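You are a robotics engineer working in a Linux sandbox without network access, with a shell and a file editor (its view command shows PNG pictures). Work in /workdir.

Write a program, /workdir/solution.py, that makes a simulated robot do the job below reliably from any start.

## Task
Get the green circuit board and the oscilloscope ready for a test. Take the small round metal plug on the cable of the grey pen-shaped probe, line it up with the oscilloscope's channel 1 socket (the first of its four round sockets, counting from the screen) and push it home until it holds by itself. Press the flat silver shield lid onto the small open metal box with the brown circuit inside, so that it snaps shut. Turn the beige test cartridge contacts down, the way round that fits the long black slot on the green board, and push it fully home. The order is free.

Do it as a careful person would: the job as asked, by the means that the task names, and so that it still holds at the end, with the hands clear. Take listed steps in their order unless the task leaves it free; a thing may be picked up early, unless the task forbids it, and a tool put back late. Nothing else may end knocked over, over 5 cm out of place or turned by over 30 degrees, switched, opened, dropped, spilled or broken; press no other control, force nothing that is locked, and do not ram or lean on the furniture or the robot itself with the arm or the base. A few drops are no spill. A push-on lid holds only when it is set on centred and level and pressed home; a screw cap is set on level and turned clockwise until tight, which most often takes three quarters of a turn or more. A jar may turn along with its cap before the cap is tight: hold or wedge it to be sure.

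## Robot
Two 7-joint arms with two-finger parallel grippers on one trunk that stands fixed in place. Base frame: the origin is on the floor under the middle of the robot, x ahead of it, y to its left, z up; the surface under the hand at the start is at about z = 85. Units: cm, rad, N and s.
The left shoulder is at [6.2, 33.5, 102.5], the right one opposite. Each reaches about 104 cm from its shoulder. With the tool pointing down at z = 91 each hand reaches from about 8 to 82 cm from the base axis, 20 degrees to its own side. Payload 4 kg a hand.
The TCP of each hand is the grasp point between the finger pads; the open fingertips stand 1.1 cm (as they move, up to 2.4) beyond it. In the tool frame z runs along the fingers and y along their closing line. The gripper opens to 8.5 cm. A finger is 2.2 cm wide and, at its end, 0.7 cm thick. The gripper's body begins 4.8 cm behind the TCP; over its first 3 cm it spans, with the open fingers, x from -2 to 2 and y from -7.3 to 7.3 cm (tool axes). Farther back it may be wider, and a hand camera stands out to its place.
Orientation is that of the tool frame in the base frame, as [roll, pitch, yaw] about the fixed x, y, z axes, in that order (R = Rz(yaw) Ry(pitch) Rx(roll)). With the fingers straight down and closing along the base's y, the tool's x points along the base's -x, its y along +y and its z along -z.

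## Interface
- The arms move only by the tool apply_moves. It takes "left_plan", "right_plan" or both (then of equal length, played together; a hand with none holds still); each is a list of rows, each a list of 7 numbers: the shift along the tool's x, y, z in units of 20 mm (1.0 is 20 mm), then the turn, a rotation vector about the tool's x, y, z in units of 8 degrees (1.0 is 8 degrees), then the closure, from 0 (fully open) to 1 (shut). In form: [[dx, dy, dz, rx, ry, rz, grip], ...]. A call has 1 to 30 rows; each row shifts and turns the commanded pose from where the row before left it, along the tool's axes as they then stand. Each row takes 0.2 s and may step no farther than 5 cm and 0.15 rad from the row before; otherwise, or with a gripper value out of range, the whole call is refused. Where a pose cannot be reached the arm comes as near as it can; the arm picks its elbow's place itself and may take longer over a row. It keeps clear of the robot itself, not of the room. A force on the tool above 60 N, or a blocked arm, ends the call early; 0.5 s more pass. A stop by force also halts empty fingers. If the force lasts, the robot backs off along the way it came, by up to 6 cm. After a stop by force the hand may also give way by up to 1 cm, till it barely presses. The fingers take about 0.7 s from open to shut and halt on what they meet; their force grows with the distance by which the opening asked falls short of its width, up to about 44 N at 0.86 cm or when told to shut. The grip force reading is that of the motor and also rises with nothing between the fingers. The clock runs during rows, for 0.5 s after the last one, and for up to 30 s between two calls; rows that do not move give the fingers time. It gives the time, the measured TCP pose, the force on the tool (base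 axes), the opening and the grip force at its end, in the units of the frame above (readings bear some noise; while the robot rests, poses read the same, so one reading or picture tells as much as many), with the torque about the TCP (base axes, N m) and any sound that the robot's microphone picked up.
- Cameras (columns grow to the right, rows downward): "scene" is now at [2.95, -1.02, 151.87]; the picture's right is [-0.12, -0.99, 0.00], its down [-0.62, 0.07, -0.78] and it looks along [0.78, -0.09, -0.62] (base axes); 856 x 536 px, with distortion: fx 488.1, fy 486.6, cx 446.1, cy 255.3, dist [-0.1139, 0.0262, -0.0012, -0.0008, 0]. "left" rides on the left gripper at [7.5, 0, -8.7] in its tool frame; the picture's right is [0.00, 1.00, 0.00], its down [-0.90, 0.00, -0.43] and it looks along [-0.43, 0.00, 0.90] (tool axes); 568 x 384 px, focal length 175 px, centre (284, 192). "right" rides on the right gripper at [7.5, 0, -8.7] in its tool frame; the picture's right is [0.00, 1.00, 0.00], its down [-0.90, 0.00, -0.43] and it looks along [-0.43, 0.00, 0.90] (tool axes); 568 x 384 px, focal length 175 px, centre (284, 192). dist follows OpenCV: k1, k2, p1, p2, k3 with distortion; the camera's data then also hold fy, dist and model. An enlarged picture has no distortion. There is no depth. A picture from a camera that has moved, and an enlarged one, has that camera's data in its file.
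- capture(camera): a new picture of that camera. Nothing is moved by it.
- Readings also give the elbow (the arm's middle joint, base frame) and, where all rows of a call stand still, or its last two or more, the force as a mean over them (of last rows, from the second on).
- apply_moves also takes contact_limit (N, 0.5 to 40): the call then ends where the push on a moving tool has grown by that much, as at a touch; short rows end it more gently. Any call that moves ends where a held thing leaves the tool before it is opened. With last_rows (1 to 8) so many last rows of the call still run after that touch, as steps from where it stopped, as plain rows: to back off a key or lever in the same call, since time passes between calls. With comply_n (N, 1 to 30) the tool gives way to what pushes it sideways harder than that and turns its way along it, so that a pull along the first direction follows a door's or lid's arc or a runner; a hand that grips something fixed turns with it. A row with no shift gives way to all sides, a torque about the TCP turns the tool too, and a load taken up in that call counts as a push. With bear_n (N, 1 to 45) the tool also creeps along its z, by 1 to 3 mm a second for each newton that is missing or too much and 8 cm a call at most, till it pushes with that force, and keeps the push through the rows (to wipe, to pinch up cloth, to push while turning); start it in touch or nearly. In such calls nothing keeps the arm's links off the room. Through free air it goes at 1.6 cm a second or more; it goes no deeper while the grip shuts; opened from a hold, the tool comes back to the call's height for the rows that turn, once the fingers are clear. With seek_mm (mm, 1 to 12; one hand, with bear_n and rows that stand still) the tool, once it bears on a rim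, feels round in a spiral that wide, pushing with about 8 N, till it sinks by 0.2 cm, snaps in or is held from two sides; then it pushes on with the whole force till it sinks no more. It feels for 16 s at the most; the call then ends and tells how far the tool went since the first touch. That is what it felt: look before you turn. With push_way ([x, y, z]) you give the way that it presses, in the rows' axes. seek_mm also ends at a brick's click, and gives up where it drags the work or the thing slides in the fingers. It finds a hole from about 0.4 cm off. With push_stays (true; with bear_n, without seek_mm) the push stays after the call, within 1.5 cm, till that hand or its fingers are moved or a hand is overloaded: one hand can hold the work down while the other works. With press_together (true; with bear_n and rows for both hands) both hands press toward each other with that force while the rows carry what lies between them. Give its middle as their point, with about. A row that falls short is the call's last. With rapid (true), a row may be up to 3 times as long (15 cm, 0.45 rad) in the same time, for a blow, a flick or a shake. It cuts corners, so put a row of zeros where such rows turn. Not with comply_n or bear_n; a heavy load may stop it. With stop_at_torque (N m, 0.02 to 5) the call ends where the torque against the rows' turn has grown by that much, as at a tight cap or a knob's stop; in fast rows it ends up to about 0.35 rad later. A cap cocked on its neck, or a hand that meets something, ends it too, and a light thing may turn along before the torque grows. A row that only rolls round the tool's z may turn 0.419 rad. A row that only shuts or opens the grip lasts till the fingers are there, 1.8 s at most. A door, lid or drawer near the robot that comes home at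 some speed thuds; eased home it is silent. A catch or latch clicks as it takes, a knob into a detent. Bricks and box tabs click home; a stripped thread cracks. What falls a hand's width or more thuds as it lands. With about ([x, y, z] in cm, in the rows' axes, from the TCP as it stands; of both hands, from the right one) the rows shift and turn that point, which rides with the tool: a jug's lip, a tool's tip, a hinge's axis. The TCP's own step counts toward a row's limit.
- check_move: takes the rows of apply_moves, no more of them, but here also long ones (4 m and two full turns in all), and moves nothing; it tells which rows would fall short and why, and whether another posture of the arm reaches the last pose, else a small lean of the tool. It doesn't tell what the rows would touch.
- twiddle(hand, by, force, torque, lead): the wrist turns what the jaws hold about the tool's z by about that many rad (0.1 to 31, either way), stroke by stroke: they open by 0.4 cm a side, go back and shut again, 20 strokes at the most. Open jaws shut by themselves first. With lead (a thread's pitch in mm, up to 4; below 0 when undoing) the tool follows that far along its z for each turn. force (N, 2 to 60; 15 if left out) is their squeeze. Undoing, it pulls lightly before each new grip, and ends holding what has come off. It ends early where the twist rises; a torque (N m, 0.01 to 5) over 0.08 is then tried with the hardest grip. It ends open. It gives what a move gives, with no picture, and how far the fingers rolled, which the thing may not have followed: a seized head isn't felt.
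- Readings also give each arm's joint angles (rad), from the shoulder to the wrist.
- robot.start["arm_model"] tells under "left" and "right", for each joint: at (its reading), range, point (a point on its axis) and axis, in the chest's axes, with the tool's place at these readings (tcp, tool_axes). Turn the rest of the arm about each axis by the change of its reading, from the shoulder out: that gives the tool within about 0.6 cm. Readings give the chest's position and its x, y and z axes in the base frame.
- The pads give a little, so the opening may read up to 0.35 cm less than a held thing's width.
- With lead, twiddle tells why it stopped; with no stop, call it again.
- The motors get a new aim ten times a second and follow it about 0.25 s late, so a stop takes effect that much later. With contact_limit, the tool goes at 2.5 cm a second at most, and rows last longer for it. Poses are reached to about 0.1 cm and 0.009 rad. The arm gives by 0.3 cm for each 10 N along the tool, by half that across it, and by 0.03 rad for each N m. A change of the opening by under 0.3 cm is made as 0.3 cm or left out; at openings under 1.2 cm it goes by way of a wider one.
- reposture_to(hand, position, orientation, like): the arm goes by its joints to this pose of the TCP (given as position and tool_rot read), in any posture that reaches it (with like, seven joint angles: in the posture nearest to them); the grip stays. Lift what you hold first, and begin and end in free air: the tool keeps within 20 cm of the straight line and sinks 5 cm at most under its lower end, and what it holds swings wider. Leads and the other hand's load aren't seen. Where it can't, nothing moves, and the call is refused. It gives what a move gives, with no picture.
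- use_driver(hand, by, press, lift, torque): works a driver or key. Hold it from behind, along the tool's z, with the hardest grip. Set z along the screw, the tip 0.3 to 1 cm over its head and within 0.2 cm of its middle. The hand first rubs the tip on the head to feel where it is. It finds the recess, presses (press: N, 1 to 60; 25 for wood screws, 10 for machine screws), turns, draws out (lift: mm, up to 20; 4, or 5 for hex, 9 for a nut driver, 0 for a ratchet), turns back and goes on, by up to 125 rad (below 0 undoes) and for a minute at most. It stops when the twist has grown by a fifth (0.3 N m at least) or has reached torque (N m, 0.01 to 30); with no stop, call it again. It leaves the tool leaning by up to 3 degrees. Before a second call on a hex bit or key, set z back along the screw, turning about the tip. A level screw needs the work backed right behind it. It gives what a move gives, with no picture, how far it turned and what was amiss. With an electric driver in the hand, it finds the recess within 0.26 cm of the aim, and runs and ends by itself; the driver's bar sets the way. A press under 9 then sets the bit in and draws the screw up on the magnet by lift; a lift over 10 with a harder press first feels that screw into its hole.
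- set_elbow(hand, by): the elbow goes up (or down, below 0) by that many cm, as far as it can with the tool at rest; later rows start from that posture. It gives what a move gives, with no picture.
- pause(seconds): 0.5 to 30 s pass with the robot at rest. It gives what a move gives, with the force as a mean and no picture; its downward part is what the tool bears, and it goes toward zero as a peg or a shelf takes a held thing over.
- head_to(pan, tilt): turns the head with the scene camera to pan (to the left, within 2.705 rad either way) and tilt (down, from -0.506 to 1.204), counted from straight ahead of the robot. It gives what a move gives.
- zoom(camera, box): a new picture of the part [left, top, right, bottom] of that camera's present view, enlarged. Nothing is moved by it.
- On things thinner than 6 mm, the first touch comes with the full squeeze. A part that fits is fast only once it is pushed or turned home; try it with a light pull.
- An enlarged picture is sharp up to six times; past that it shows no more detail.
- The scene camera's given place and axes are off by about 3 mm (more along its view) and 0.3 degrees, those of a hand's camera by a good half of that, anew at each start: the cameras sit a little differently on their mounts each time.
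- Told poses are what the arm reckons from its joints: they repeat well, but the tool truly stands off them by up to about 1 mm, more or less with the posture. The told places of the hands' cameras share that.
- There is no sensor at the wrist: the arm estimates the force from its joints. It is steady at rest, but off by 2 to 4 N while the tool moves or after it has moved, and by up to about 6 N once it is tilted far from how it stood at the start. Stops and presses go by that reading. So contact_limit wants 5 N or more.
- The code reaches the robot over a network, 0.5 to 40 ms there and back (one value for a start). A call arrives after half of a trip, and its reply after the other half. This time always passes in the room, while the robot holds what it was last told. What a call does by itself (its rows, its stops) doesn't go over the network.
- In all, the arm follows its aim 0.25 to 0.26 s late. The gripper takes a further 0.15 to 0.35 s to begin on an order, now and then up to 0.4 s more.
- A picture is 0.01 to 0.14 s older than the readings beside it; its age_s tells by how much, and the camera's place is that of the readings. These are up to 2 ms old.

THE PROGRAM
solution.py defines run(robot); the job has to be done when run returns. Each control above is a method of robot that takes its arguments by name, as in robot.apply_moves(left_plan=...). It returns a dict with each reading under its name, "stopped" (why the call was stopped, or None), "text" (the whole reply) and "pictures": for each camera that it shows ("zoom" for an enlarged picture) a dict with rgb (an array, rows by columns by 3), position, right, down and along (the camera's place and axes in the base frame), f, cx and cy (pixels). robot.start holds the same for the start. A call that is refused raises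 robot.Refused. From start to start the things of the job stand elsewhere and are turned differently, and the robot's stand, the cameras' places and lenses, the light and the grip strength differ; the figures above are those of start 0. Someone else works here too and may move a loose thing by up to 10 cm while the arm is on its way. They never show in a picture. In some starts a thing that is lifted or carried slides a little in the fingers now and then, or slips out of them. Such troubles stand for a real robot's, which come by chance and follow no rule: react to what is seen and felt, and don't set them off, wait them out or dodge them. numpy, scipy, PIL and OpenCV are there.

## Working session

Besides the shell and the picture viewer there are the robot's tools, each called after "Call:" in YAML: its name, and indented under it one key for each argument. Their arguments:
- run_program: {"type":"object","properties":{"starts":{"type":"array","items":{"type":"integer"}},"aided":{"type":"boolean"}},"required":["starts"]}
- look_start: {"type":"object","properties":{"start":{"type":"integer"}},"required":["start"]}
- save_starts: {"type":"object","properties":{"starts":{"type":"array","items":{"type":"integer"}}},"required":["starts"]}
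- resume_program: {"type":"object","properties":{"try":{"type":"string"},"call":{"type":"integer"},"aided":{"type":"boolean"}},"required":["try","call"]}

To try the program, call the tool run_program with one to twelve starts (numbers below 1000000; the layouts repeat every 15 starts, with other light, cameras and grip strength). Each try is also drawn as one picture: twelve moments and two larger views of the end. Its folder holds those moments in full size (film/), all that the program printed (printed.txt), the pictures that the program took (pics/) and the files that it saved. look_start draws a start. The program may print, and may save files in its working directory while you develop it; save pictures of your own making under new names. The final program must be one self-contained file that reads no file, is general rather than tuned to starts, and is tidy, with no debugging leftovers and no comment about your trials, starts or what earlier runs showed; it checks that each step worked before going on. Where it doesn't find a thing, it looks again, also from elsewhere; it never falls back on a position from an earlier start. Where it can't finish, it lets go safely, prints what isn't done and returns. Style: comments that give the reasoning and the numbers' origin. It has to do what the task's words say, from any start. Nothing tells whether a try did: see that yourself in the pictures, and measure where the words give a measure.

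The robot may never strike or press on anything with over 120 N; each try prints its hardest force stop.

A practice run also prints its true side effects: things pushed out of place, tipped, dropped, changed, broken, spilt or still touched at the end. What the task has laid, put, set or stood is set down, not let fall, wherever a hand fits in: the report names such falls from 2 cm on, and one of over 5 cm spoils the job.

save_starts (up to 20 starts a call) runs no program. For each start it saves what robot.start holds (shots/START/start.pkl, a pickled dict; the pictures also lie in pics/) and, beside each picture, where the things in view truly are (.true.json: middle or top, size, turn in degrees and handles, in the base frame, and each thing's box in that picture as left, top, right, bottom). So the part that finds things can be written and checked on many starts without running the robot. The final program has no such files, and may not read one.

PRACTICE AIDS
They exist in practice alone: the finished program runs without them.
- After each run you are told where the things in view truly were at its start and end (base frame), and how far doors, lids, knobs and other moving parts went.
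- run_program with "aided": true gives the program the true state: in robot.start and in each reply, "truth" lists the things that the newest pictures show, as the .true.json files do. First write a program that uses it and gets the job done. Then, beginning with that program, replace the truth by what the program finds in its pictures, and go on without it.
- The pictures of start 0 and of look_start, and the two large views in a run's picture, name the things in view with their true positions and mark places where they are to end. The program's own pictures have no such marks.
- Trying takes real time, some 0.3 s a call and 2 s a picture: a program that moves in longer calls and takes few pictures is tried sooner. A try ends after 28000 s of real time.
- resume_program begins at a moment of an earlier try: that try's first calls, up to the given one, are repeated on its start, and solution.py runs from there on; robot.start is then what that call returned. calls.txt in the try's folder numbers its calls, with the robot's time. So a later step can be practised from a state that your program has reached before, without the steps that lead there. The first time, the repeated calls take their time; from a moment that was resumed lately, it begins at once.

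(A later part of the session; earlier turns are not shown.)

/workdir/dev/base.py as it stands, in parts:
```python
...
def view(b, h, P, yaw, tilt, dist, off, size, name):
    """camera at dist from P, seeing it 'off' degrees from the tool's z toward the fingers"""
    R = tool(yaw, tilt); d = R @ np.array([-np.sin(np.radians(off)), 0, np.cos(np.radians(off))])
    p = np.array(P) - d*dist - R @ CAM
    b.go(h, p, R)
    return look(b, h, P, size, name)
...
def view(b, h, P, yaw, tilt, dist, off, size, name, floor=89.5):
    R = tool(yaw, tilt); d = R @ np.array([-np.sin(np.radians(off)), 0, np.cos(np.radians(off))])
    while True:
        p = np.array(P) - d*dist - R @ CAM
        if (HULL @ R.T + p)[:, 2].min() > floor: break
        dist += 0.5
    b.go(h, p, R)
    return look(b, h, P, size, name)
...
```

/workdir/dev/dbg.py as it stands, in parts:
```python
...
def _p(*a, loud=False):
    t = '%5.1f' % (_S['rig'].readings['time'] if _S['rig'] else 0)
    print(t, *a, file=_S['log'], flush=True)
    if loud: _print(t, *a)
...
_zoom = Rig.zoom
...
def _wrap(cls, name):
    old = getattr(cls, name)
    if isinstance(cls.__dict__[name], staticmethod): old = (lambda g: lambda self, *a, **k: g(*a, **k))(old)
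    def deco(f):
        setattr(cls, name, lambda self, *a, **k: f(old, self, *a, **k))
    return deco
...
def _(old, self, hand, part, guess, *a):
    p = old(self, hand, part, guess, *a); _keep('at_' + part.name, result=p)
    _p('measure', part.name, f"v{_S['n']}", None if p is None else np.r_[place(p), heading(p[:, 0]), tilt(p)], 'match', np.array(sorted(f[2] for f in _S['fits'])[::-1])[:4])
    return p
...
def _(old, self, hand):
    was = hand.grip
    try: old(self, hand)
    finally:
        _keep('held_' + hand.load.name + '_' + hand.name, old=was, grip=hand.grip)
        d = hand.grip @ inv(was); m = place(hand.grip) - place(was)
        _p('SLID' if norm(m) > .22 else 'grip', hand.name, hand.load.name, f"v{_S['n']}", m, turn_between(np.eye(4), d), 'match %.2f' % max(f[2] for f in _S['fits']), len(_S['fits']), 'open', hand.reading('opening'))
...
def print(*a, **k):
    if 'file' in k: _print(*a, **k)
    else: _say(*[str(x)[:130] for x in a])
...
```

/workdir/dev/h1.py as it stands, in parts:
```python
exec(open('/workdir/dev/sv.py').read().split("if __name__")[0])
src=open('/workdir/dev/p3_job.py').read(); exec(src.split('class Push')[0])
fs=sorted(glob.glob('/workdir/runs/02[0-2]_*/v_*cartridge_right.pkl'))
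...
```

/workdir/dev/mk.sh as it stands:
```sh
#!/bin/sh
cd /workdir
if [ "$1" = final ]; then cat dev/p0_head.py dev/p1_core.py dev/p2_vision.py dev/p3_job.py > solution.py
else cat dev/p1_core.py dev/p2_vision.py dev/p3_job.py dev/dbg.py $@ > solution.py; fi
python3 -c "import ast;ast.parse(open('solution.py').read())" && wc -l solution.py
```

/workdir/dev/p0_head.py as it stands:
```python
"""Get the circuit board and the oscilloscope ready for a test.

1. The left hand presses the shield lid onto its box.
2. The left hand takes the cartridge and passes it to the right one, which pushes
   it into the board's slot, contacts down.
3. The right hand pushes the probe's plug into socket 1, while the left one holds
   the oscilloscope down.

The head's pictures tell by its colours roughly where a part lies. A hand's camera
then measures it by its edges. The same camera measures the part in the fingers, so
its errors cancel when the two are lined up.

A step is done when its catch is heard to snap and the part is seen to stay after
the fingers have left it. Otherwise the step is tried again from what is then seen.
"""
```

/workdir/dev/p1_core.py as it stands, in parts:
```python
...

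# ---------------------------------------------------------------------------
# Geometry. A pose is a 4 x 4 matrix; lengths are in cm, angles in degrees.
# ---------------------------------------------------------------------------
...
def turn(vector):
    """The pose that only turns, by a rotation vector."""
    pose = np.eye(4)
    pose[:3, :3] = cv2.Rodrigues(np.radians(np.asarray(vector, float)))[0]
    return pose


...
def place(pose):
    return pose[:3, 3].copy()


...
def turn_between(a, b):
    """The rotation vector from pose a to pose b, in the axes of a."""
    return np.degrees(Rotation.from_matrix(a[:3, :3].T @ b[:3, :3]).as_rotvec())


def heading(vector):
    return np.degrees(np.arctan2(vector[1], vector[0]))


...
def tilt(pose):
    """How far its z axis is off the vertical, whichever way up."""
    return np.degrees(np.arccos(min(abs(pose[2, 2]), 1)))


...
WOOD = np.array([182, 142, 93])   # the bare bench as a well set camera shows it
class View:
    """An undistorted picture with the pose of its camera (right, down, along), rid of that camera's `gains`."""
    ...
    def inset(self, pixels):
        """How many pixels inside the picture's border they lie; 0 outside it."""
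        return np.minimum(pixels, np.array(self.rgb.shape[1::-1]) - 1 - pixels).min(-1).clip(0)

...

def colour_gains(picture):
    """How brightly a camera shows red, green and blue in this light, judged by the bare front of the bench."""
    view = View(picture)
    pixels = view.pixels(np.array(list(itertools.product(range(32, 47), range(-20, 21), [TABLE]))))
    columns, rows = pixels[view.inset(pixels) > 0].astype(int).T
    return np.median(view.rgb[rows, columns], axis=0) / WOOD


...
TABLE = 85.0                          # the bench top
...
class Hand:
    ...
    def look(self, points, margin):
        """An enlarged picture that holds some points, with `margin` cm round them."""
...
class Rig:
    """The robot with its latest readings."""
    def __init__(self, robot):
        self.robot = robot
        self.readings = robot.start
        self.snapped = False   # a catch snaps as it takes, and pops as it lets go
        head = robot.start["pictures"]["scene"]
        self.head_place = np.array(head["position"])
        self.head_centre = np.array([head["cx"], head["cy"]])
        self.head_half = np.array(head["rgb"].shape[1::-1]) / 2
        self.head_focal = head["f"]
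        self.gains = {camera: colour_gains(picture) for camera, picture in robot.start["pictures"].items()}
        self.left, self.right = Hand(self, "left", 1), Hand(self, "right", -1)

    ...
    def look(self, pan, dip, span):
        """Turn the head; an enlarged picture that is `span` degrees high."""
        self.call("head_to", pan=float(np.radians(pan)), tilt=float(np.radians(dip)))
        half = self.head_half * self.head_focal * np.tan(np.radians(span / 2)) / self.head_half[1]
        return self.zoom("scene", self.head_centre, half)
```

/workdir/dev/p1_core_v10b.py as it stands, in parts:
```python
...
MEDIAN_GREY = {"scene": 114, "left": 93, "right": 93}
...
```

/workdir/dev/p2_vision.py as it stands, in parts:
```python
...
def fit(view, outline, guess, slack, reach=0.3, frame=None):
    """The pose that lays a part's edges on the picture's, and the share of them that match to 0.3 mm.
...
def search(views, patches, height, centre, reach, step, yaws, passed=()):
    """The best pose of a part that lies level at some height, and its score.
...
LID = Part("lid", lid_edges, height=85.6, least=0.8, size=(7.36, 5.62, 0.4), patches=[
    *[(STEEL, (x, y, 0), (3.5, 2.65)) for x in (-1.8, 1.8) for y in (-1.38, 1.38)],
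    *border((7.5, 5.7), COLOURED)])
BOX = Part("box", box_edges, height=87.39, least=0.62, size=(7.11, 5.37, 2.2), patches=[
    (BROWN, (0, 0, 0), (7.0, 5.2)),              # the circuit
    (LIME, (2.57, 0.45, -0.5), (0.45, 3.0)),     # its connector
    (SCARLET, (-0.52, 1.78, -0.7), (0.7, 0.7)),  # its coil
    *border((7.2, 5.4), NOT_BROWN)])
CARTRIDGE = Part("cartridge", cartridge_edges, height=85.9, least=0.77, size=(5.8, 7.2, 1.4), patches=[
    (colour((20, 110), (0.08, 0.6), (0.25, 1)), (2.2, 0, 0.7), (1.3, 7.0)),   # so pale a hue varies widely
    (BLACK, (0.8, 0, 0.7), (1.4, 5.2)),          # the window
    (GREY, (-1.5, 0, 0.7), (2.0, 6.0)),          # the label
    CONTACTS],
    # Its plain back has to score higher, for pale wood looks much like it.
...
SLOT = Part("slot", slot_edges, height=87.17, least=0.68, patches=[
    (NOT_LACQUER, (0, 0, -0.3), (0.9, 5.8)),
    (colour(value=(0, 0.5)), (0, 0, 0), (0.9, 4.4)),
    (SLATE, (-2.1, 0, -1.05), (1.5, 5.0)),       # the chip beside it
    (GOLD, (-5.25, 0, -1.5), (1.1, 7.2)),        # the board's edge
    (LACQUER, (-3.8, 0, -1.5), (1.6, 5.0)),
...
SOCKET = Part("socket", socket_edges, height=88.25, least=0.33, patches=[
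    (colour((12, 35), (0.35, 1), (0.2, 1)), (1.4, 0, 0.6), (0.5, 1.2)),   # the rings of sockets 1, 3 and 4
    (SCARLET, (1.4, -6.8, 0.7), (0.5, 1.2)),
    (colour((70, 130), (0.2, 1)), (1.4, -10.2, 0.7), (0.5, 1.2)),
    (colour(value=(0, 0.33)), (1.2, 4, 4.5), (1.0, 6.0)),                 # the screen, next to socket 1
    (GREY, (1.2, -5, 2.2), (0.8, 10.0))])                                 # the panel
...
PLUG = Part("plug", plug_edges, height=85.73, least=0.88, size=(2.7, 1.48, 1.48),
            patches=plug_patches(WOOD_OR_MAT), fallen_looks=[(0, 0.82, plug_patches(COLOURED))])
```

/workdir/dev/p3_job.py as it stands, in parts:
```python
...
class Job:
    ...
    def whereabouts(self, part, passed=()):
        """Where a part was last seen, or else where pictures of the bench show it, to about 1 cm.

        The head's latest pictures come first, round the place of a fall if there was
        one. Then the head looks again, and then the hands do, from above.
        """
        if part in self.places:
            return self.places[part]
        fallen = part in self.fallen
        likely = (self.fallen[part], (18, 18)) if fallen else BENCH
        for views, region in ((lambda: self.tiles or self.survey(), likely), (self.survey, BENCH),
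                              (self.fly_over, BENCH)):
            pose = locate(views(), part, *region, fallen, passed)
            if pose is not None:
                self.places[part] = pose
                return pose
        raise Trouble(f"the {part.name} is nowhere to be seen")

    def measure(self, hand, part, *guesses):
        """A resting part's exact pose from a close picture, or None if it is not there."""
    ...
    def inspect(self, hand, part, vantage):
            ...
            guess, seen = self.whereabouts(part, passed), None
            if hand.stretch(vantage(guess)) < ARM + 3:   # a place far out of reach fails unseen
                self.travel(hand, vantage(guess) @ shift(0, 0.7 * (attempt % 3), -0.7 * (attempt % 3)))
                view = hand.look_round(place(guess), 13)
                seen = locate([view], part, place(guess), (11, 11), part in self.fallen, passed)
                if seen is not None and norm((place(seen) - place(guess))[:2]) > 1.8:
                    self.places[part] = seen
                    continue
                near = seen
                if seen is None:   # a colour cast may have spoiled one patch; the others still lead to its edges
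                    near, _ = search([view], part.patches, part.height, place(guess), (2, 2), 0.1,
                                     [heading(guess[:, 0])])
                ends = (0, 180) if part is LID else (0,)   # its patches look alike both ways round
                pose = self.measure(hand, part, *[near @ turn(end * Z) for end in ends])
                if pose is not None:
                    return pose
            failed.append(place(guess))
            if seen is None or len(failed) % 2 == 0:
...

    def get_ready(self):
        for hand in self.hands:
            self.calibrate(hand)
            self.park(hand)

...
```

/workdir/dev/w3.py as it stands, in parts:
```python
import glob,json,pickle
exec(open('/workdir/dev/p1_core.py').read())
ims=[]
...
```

View /workdir/view/m.png

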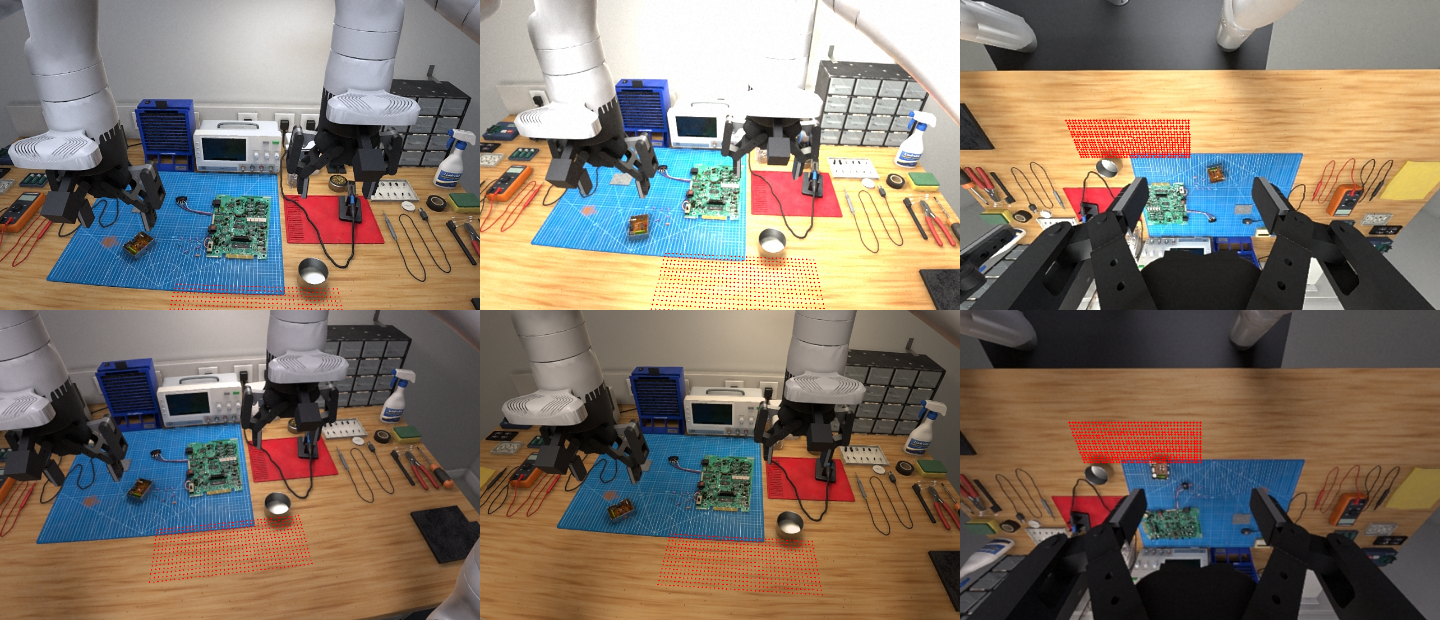

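```bash
cd /workdir; python3 - <<'E'
p='/workdir/dev/p1_core.py'; s=open(p).read()
old=s[s.index("def colour_gains(picture):"):s.index("# ---------------------------------------------------------------------------\n# The robot. Its figures")]
new='''def colour_gains(view):
    """How brightly a camera shows red, green and blue in this light, judged by the bare front of the bench.

    A colour that is burnt out there is taken to be as bright as the brightest.
    """
    pixels = view.pixels(np.array(list(itertools.product(range(32, 45), range(-20, 21), [TABLE]))))
    columns, rows = pixels[view.inset(pixels) > 0].astype(int).T
    wood = np.median(view.rgb[rows, columns], axis=0)
    return np.where(wood < 250, wood / WOOD, max(wood / WOOD))


'''
s=s.replace(old,new)
old='''        self.gains = {camera: colour_gains(picture) for camera, picture in robot.start["pictures"].items()}
'''
new='''        self.gains = dict.fromkeys(("scene", "left", "right"), (1, 1, 1))
'''
s=s.replace(old,new)
s+='''
    def balance(self):
        """Learn each camera's gains. The hands start over the front of the bench; the head has to look down at it."""
        views = {hand: View(self.robot.start["pictures"][hand]) for hand in ("left", "right")}
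        views["scene"] = self.look(0, 54, 26)
        self.gains = {camera: colour_gains(view) for camera, view in views.items()}
'''
open(p,'w').write(s)
p='/workdir/dev/p3_job.py'; s=open(p).read()
s=s.replace('''    def get_ready(self):
''','''    def get_ready(self):
        self.rig.balance()
''')
open(p,'w').write(s)
E
cat > dev/w2.py <<'E'
# gains of every camera in every run (head: from its fifth tile)
import glob,json,pickle
exec(open('/workdir/dev/p1_core.py').read())
np.set_printoptions(precision=2,suppress=True,linewidth=190)
def load(f):
    d=json.load(open(f)); d['rgb']=cv2.imread(f[:-4]+'png')[...,::-1]; return View(d)
G={}; ratio=[]
for r in sorted(glob.glob('/workdir/runs/0[2-4]*_start*')):
    n=int(r.split('/')[-1][:3]); s=int(r.split('start')[1])
    if n not in(21,22,26,33,37,38,44,45) or s in(1001,1002,1003,1007,1008,1010,1011,1012,1014): continue
    heads=[f for f in sorted(glob.glob(r+'/pics/*_zoom.json')) if json.load(open(f))['position'][2]>140][:6]
    if len(heads)<6: continue
    G[s,'scene']=colour_gains(load(heads[4])); ratio.append(G[s,'scene']/colour_gains(load(r+'/pics/000_scene.json')))
    for c in('left','right'): G[s,c]=colour_gains(load(f'{r}/pics/000_{c}.json'))
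pickle.dump(G,open('/workdir/dev/gains.pkl','wb'))
print('tile / start',np.median(ratio,0),np.std(ratio,0))
for c in('scene','left','right'): print(c,np.median([G[k] for k in G if k[1]==c],0))
K=list(G); x=np.array([G[k] for k in K]); l=np.log(x)
print(len(K),'cameras')
for name,v in(('bright',l.mean(1)),('R/B',l[:,0]-l[:,2]),('G',2*l[:,1]-l[:,0]-l[:,2])):
    o=v.argsort(); print(name,'sd %.3f'%v.std())
    for i in [*o[:3],*o[-3:]]: print('   ',K[i],x[i],'%.2f'%v[i])
E
python3 dev/w2.py
```

```text
tile / start [1.01 1.01 1.01] [0.03 0.03 0.04]
scene [1.01 1.   1.  ]
left [1.05 1.04 1.02]
right [0.99 1.01 1.  ]
231 cameras
bright sd 0.143
    (1099, 'left') [0.64 0.71 0.73] -0.37
    (57, 'left') [0.74 0.75 0.74] -0.30
    (1089, 'scene') [0.77 0.75 0.72] -0.29
    (115, 'left') [1.36 1.49 1.53] 0.38
    (1085, 'left') [1.51 1.45 1.51] 0.40
    (131, 'scene') [2. 2. 2.] 0.69
R/B sd 0.065
    (127, 'scene') [1.12 1.21 1.3 ] -0.15
    (40, 'right') [1.07 1.15 1.23] -0.13
    (1040, 'scene') [1.16 1.25 1.32] -0.13
    (1056, 'right') [0.94 0.85 0.81] 0.15
    (1092, 'scene') [1.19 1.04 0.95] 0.23
    (1098, 'left') [1.29 1.06 0.94] 0.32
G sd 0.027
    (1004, 'scene') [0.98 0.94 0.99] -0.08
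    (1098, 'left') [1.29 1.06 0.94] -0.08
    (1085, 'left') [1.51 1.45 1.51] -0.07
    (1045, 'right') [1.03 1.08 1.05] 0.06
    (139, 'scene') [1.13 1.23 1.25] 0.07
    (1099, 'left') [0.64 0.71 0.73] 0.07
```

```bash
cd /workdir; cat > dev/w4.py <<'E'
# colour scores at the true places, old (brightness only) or new (gains)
import sys,json,glob,pickle,collections
new=sys.argv[1]=='new'
exec(open('/workdir/dev/'+('p1_core.py' if new else 'p1_core_v10b.py')).read()); exec(open('/workdir/dev/p2_vision.py').read())
cv2.setNumThreads(1)
G=pickle.load(open('/workdir/dev/gains.pkl','rb'))
P={p.name:p for p in (LID,BOX,CARTRIDGE,SLOT,SOCKET,PLUG)}
def load(f,e):
    d=json.load(open(f)); d['rgb']=cv2.imread(f[:-4]+'png')[...,::-1]; return View(d,e)
def expo(s,r,c): return G[s,c] if new else float(np.median(cv2.imread(f'{r}/pics/000_{c}.png').mean(2)))/MEDIAN_GREY[c]
if __name__=='__main__':
    A=sum((pickle.load(open(f'/workdir/dev/views{k}.pkl','rb')) for k in(0,1)),[])
    D=collections.defaultdict(list)
    for s,name,c,r,fs,p,sc in A:
        if sc<.45 and name!='socket' or (s,c) not in G: continue
        part=P[name]; ds=[json.load(open(f)) for f in fs]
        def inset(d):
            v=View(dict(d,rgb=np.zeros((4,4,3)))); q=v.pixels(place(p)); return min(*q,*(np.array((856,536) if c=='scene' else (568,384))-q))
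        fs=[f for f,d in zip(fs,ds) if inset(d)>-20]; e=expo(s,r,c)
        D[name,'head' if c=='scene' else 'hand'].append((round(float(search([load(f,e) for f in fs],part.patches,part.height,place(p),(.3,.3),.1,[heading(p[:,0])])[1]),2),s))
    for k,x in D.items(): x=sorted(x); print(k,len(x),'least',P[k[0]].least,'median',x[len(x)//2][0],x[:4])
E
(python3 dev/w4.py old > /tmp/w4o.txt 2>&1 &  python3 dev/w4.py new > /tmp/w4n.txt 2>&1; wait); echo OLD; cat /tmp/w4o.txt; echo NEW; cat /tmp/w4n.txt
```

```text
OLD
('lid', 'head') 70 least 0.8 median 0.99 [(0.91, 54), (0.92, 84), (0.92, 114), (0.92, 129)]
('lid', 'hand') 70 least 0.8 median 1.0 [(0.97, 110), (0.97, 135), (0.98, 57), (0.98, 116)]
('box', 'head') 70 least 0.62 median 0.84 [(0.81, 50), (0.81, 81), (0.81, 127), (0.82, 51)]
('cartridge', 'head') 70 least 0.77 median 0.93 [(0.86, 85), (0.9, 78), (0.9, 105), (0.9, 114)]
('cartridge', 'hand') 70 least 0.77 median 0.95 [(0.84, 58), (0.89, 51), (0.9, 48), (0.9, 131)]
('slot', 'head') 70 least 0.68 median 0.88 [(0.81, 131), (0.83, 30), (0.85, 105), (0.86, 40)]
('slot', 'hand') 59 least 0.68 median 0.89 [(0.87, 77), (0.87, 116), (0.87, 122), (0.87, 131)]
('socket', 'head') 70 least 0.33 median 0.83 [(0.77, 116), (0.78, 56), (0.78, 119), (0.78, 131)]
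('socket', 'hand') 70 least 0.33 median 0.7 [(0.49, 137), (0.49, 1050), (0.56, 50), (0.56, 83)]
('plug', 'head') 70 least 0.88 median 0.99 [(0.98, 30), (0.98, 38), (0.98, 80), (0.98, 85)]
('plug', 'hand') 70 least 0.88 median 0.98 [(0.96, 80), (0.97, 34), (0.97, 50), (0.97, 77)]
('box', 'hand') 1 least 0.62 median 0.89 [(0.89, 85)]
NEW
('lid', 'head') 70 least 0.8 median 0.99 [(0.91, 54), (0.91, 129), (0.92, 84), (0.92, 114)]
('lid', 'hand') 70 least 0.8 median 1.0 [(0.97, 119), (0.98, 57), (0.98, 75), (0.98, 81)]
('box', 'head') 70 least 0.62 median 0.84 [(0.81, 50), (0.81, 80), (0.81, 81), (0.83, 51)]
('cartridge', 'head') 70 least 0.77 median 0.93 [(0.86, 85), (0.9, 118), (0.91, 59), (0.91, 78)]
('cartridge', 'hand') 70 least 0.77 median 0.95 [(0.85, 58), (0.89, 51), (0.9, 48), (0.9, 131)]
('slot', 'head') 70 least 0.68 median 0.88 [(0.81, 131), (0.86, 75), (0.86, 105), (0.86, 1050)]
('slot', 'hand') 59 least 0.68 median 0.89 [(0.88, 47), (0.88, 54), (0.88, 84), (0.88, 115)]
('socket', 'head') 70 least 0.33 median 0.84 [(0.77, 80), (0.78, 47), (0.78, 131), (0.81, 85)]
('socket', 'hand') 70 least 0.33 median 0.71 [(0.56, 50), (0.56, 83), (0.59, 80), (0.6, 137)]
('plug', 'head') 70 least 0.88 median 0.99 [(0.98, 38), (0.98, 58), (0.98, 80), (0.98, 127)]
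('plug', 'hand') 70 least 0.88 median 0.98 [(0.97, 85), (0.97, 113), (0.97, 116), (0.97, 131)]
('box', 'hand') 1 least 0.62 median 0.89 [(0.89, 85)]
```

```bash
cd /workdir; cat > dev/w5.py <<'E'
# edge fits on saved views, raw against balanced
import sys,json,glob,pickle,collections,re
exec(open('/workdir/dev/p1_core.py').read()); exec(open('/workdir/dev/p2_vision.py').read())
np.set_printoptions(precision=3,suppress=True,linewidth=190)
cv2.setNumThreads(1)
G=pickle.load(open('/workdir/dev/gains.pkl','rb'))
P={p.name:p for p in (LID,BOX,CARTRIDGE,SLOT,SOCKET,PLUG)}
D=collections.defaultdict(list)
for r in sorted(glob.glob('/workdir/runs/04[45]_start*')):
    s=int(r.split('start')[1])
    if (s,'left') not in G: continue
    for f in sorted(glob.glob(r+'/v_*.pkl')):
        kind,name=re.match(r'v_\d+_([a-z]+)_([a-z]+)',f.split('/')[-1]).groups()
        if kind not in('at','held','rim','fingers'): continue
        d=pickle.load(open(f,'rb'))
        if not d['fits']: continue
        g,p,q=max(d['fits'],key=lambda x:x[2])
        if kind=='fingers': g,p,q=d['fits'][-1]
        if q<.5: continue
        v=View(d,G[s,d['hand']],d['pose'])
        if kind=='at': p2,q2=fit(v,P[name].edges,g,(1,1,.3,.2,.2,10))
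        elif kind=='rim': p2,q2=fit(v,rim_edges,g,(1,1,.3,.2,.2,10))
        elif kind=='held': p2,q2=fit(v,P[name].edges,g,(0.5, 0.02, 0.5, 0.06, 0.5, 0.06),frame=d['tcp'])
        else: p2,q2=fit(v,finger_edges,g,(0.3, 0.3, 0.3, 0.01, 0.01, 0.01),.3)
        D[kind,name].append((q,q2,norm(place(p2)-place(p)),norm(turn_between(p,p2)),s,int(f.split('v_')[-1].split('_')[0])))
for k,x in sorted(D.items()):
    x=np.array(x); i=x[:,2].argmax(); j=(x[:,1]-x[:,0]).argmin()
    print(k,len(x),'match',x[:,:2].mean(0),'moved median %.3f max %.3f (%d v%d)'%(np.median(x[:,2]),x[i,2],x[i,4],x[i,5]),'worst drop',x[j,[0,1,4,5]])
E
python3 dev/w5.py
```

```text
('at', 'box') 26 match [0.906 0.906] moved median 0.000 max 0.001 (1085 v4) worst drop [   0.931    0.897 1085.       4.   ]
('at', 'cartridge') 51 match [0.88 0.88] moved median 0.001 max 0.078 (1098 v254) worst drop [   1.       0.992 1098.     227.   ]
('at', 'lid') 58 match [0.831 0.826] moved median 0.003 max 0.317 (1098 v114) worst drop [   1.       0.763 1004.      14.   ]
('at', 'plug') 30 match [0.957 0.959] moved median 0.000 max 0.260 (1076 v23) worst drop [  0.939   0.909 131.     36.   ]
('at', 'slot') 13 match [1. 1.] moved median 0.001 max 0.005 (1045 v19) worst drop [   1.    1. 1050.   18.]
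('at', 'socket') 30 match [0.965 0.966] moved median 0.000 max 0.004 (1098 v289) worst drop [   0.977    0.955 1040.      27.   ]
('fingers', 'left') 15 match [0.99 0.99] moved median 0.000 max 0.002 (1098 v1) worst drop [   1.    1. 1050.    1.]
('fingers', 'right') 15 match [0.992 0.992] moved median 0.000 max 0.004 (1050 v2) worst drop [   1.    1. 1050.    2.]
('held', 'cartridge') 54 match [0.898 0.898] moved median 0.000 max 0.004 (1050 v19) worst drop [   0.886    0.857 1040.      19.   ]
('held', 'lid') 14 match [0.837 0.845] moved median 0.005 max 0.023 (1099 v9) worst drop [   0.831    0.814 1099.       9.   ]
('held', 'plug') 45 match [0.952 0.954] moved median 0.001 max 0.061 (139 v30) worst drop [   0.939    0.879 1056.      25.   ]
('rim', 'box') 14 match [0.907 0.907] moved median 0.000 max 0.000 (1089 v8) worst drop [   0.926    0.889 1050.       8.   ]
```

```bash
cd /workdir; cat > dev/w6.py <<'E'
import sys,json,glob,pickle,collections,re
exec(open('/workdir/dev/p1_core.py').read()); exec(open('/workdir/dev/p2_vision.py').read())
np.set_printoptions(precision=2,suppress=True,linewidth=190)
G=pickle.load(open('/workdir/dev/gains.pkl','rb'))
P={p.name:p for p in (LID,BOX,CARTRIDGE,SLOT,SOCKET,PLUG)}
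for s,run,n in((1004,45,14),(1076,44,23)):
    f=glob.glob(f'/workdir/runs/0{run}_start{s}/v_{n}_*')[0]; d=pickle.load(open(f,'rb')); g,p,q=max(d['fits'],key=lambda x:x[2]); part=P[f.split('_')[-1][:-4]]
    print(f,len(d['fits']),q,tilt(g),[fit(View(d,k,d['pose']),part.edges,g,(1,1,.3,.2,.2,10))[1] for k in((1,1,1),G[s,d['hand']])])
seen=collections.Counter()
for f in sorted(glob.glob('/workdir/runs/045_start1098/v_*wide*.pkl'),key=lambda f:int(f.split('v_')[-1].split('_')[0])):
    d=pickle.load(open(f,'rb')); part=P[f.split('_')[-1][:-4]]; seen[part]+=1
    if seen[part]>3: continue
    v=View(d,G[1098,d['hand']],d['pose'])
    pose,_=search([v],part.patches,part.height,d['centre'],(11,11),.3,range(0,360,10)); pose,sc=search([v],part.patches,part.height,place(pose),(.8,.8),.1,heading(pose[:,0])+np.arange(-10,11,2))
    print(f.split('/')[-1],'%.2f'%sc,place(pose),d['centre'])
E
python3 dev/w6.py; sh dev/mk.sh
```

```text
/workdir/runs/045_start1004/v_14_at_lid.pkl 19 1.0 8.537736462515939e-07 [np.float64(0.7796610169491526), np.float64(0.7627118644067796)]
/workdir/runs/044_start1076/v_23_at_plug.pkl 1 0.7878787878787878 0.0 [np.float64(0.7878787878787878), np.float64(0.9090909090909091)]
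v_03_wide_box.pkl 0.93 [49.2   9.6  87.39] [48.7   9.2  87.39]
v_05_wide_lid.pkl 1.00 [72.5 37.5 85.6] [72.4 36.8 85.6]
v_07_wide_lid.pkl 1.00 [72.5 37.5 85.6] [72.4 36.8 85.6]
v_21_wide_box.pkl 0.92 [49.2   9.55 87.39] [49.2   9.55 87.42]
v_23_wide_lid.pkl 1.00 [72.5 37.5 85.6] [72.4 36.8 85.6]
v_39_wide_box.pkl 0.92 [49.23  9.57 87.39] [49.23  9.57 87.44]
v_219_wide_cartridge.pkl 0.94 [87.8 49.  85.9] [87.9 48.2 85.9]
v_222_wide_cartridge.pkl 0.95 [88.21 50.76 85.9 ] [87.81 47.96 85.86]
v_225_wide_cartridge.pkl 0.95 [88.49 51.17 85.9 ] [88.19 49.77 85.89]
v_283_wide_plug.pkl 0.99 [ 70.4  -54.1   85.73] [ 69.7  -54.1   85.73]
v_287_wide_socket.pkl 0.75 [90.    5.8  88.25] [89.5   5.2  88.25]
1553 solution.py
```

```bash
cd /workdir; python3 - <<'E'
p='/workdir/dev/p3_job.py'; s=open(p).read()
old=s[s.index("                near = seen\n"):s.index("                if pose is not None:\n                    return pose\n            failed.append")]
new='''                guesses = [seen]
                if seen is None:   # glare or shadow may have spoiled one patch; the others still lead to its edges
                    near, _ = search([view], part.patches, part.height, place(guess), (2, 2), 0.1,
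                                     [heading(guess[:, 0])])
                    guesses = [guess, near]
                ends = (0, 180) if part is LID else (0,)   # its patches look alike both ways round
                pose = self.measure(hand, part, *[one @ turn(end * Z) for one in guesses for end in ends])
'''
s=s.replace(old,new); open(p,'w').write(s)
E
cat > dev/inj8.py <<'E'

# ---- dev: strong artificial colour casts and exposures, on the first pictures too
import os
_N = int(os.getcwd().split('start')[-1]) if 'start' in os.getcwd() else -1
_W, _C, _GR, _M = (1.25, 1, .8), (.8, 1, 1.25), (.88, 1.12, .88), (1.12, .88, 1.12)
_B, _D = (1.75, 1.6, 1.45), (.45, .5, .55)
_G = {1010: (_W, _C, _GR), 1011: (_C, _GR, _M), 1012: (_GR, _M, _W), 1014: (_M, _W, _C), 1015: (_B, _D, _B), 1016: (_D, _B, _D)}.get(_N)
if _G:
    _G = dict(zip(('scene', 'left', 'right'), _G))
    def _gain(p, c): p['rgb'] = np.clip(p['rgb'] * np.array(_G[c]), 0, 255).round().astype(np.uint8)
    _ask = Rig.ask
    def ask(self, control, **a):
        r = _ask(self, control, **a)
        if control == 'zoom': _gain(r['pictures']['zoom'], a['camera'])
        return r
    Rig.ask = ask
@_wrap(Rig, 'balance')
def _(old, self):
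    if _G:
        for c in ('left', 'right'): _gain(self.robot.start['pictures'][c], c)
    old(self); _p('gains', self.gains)
E
sh dev/mk.sh dev/inj8.py
```

```text
1575 solution.py
```

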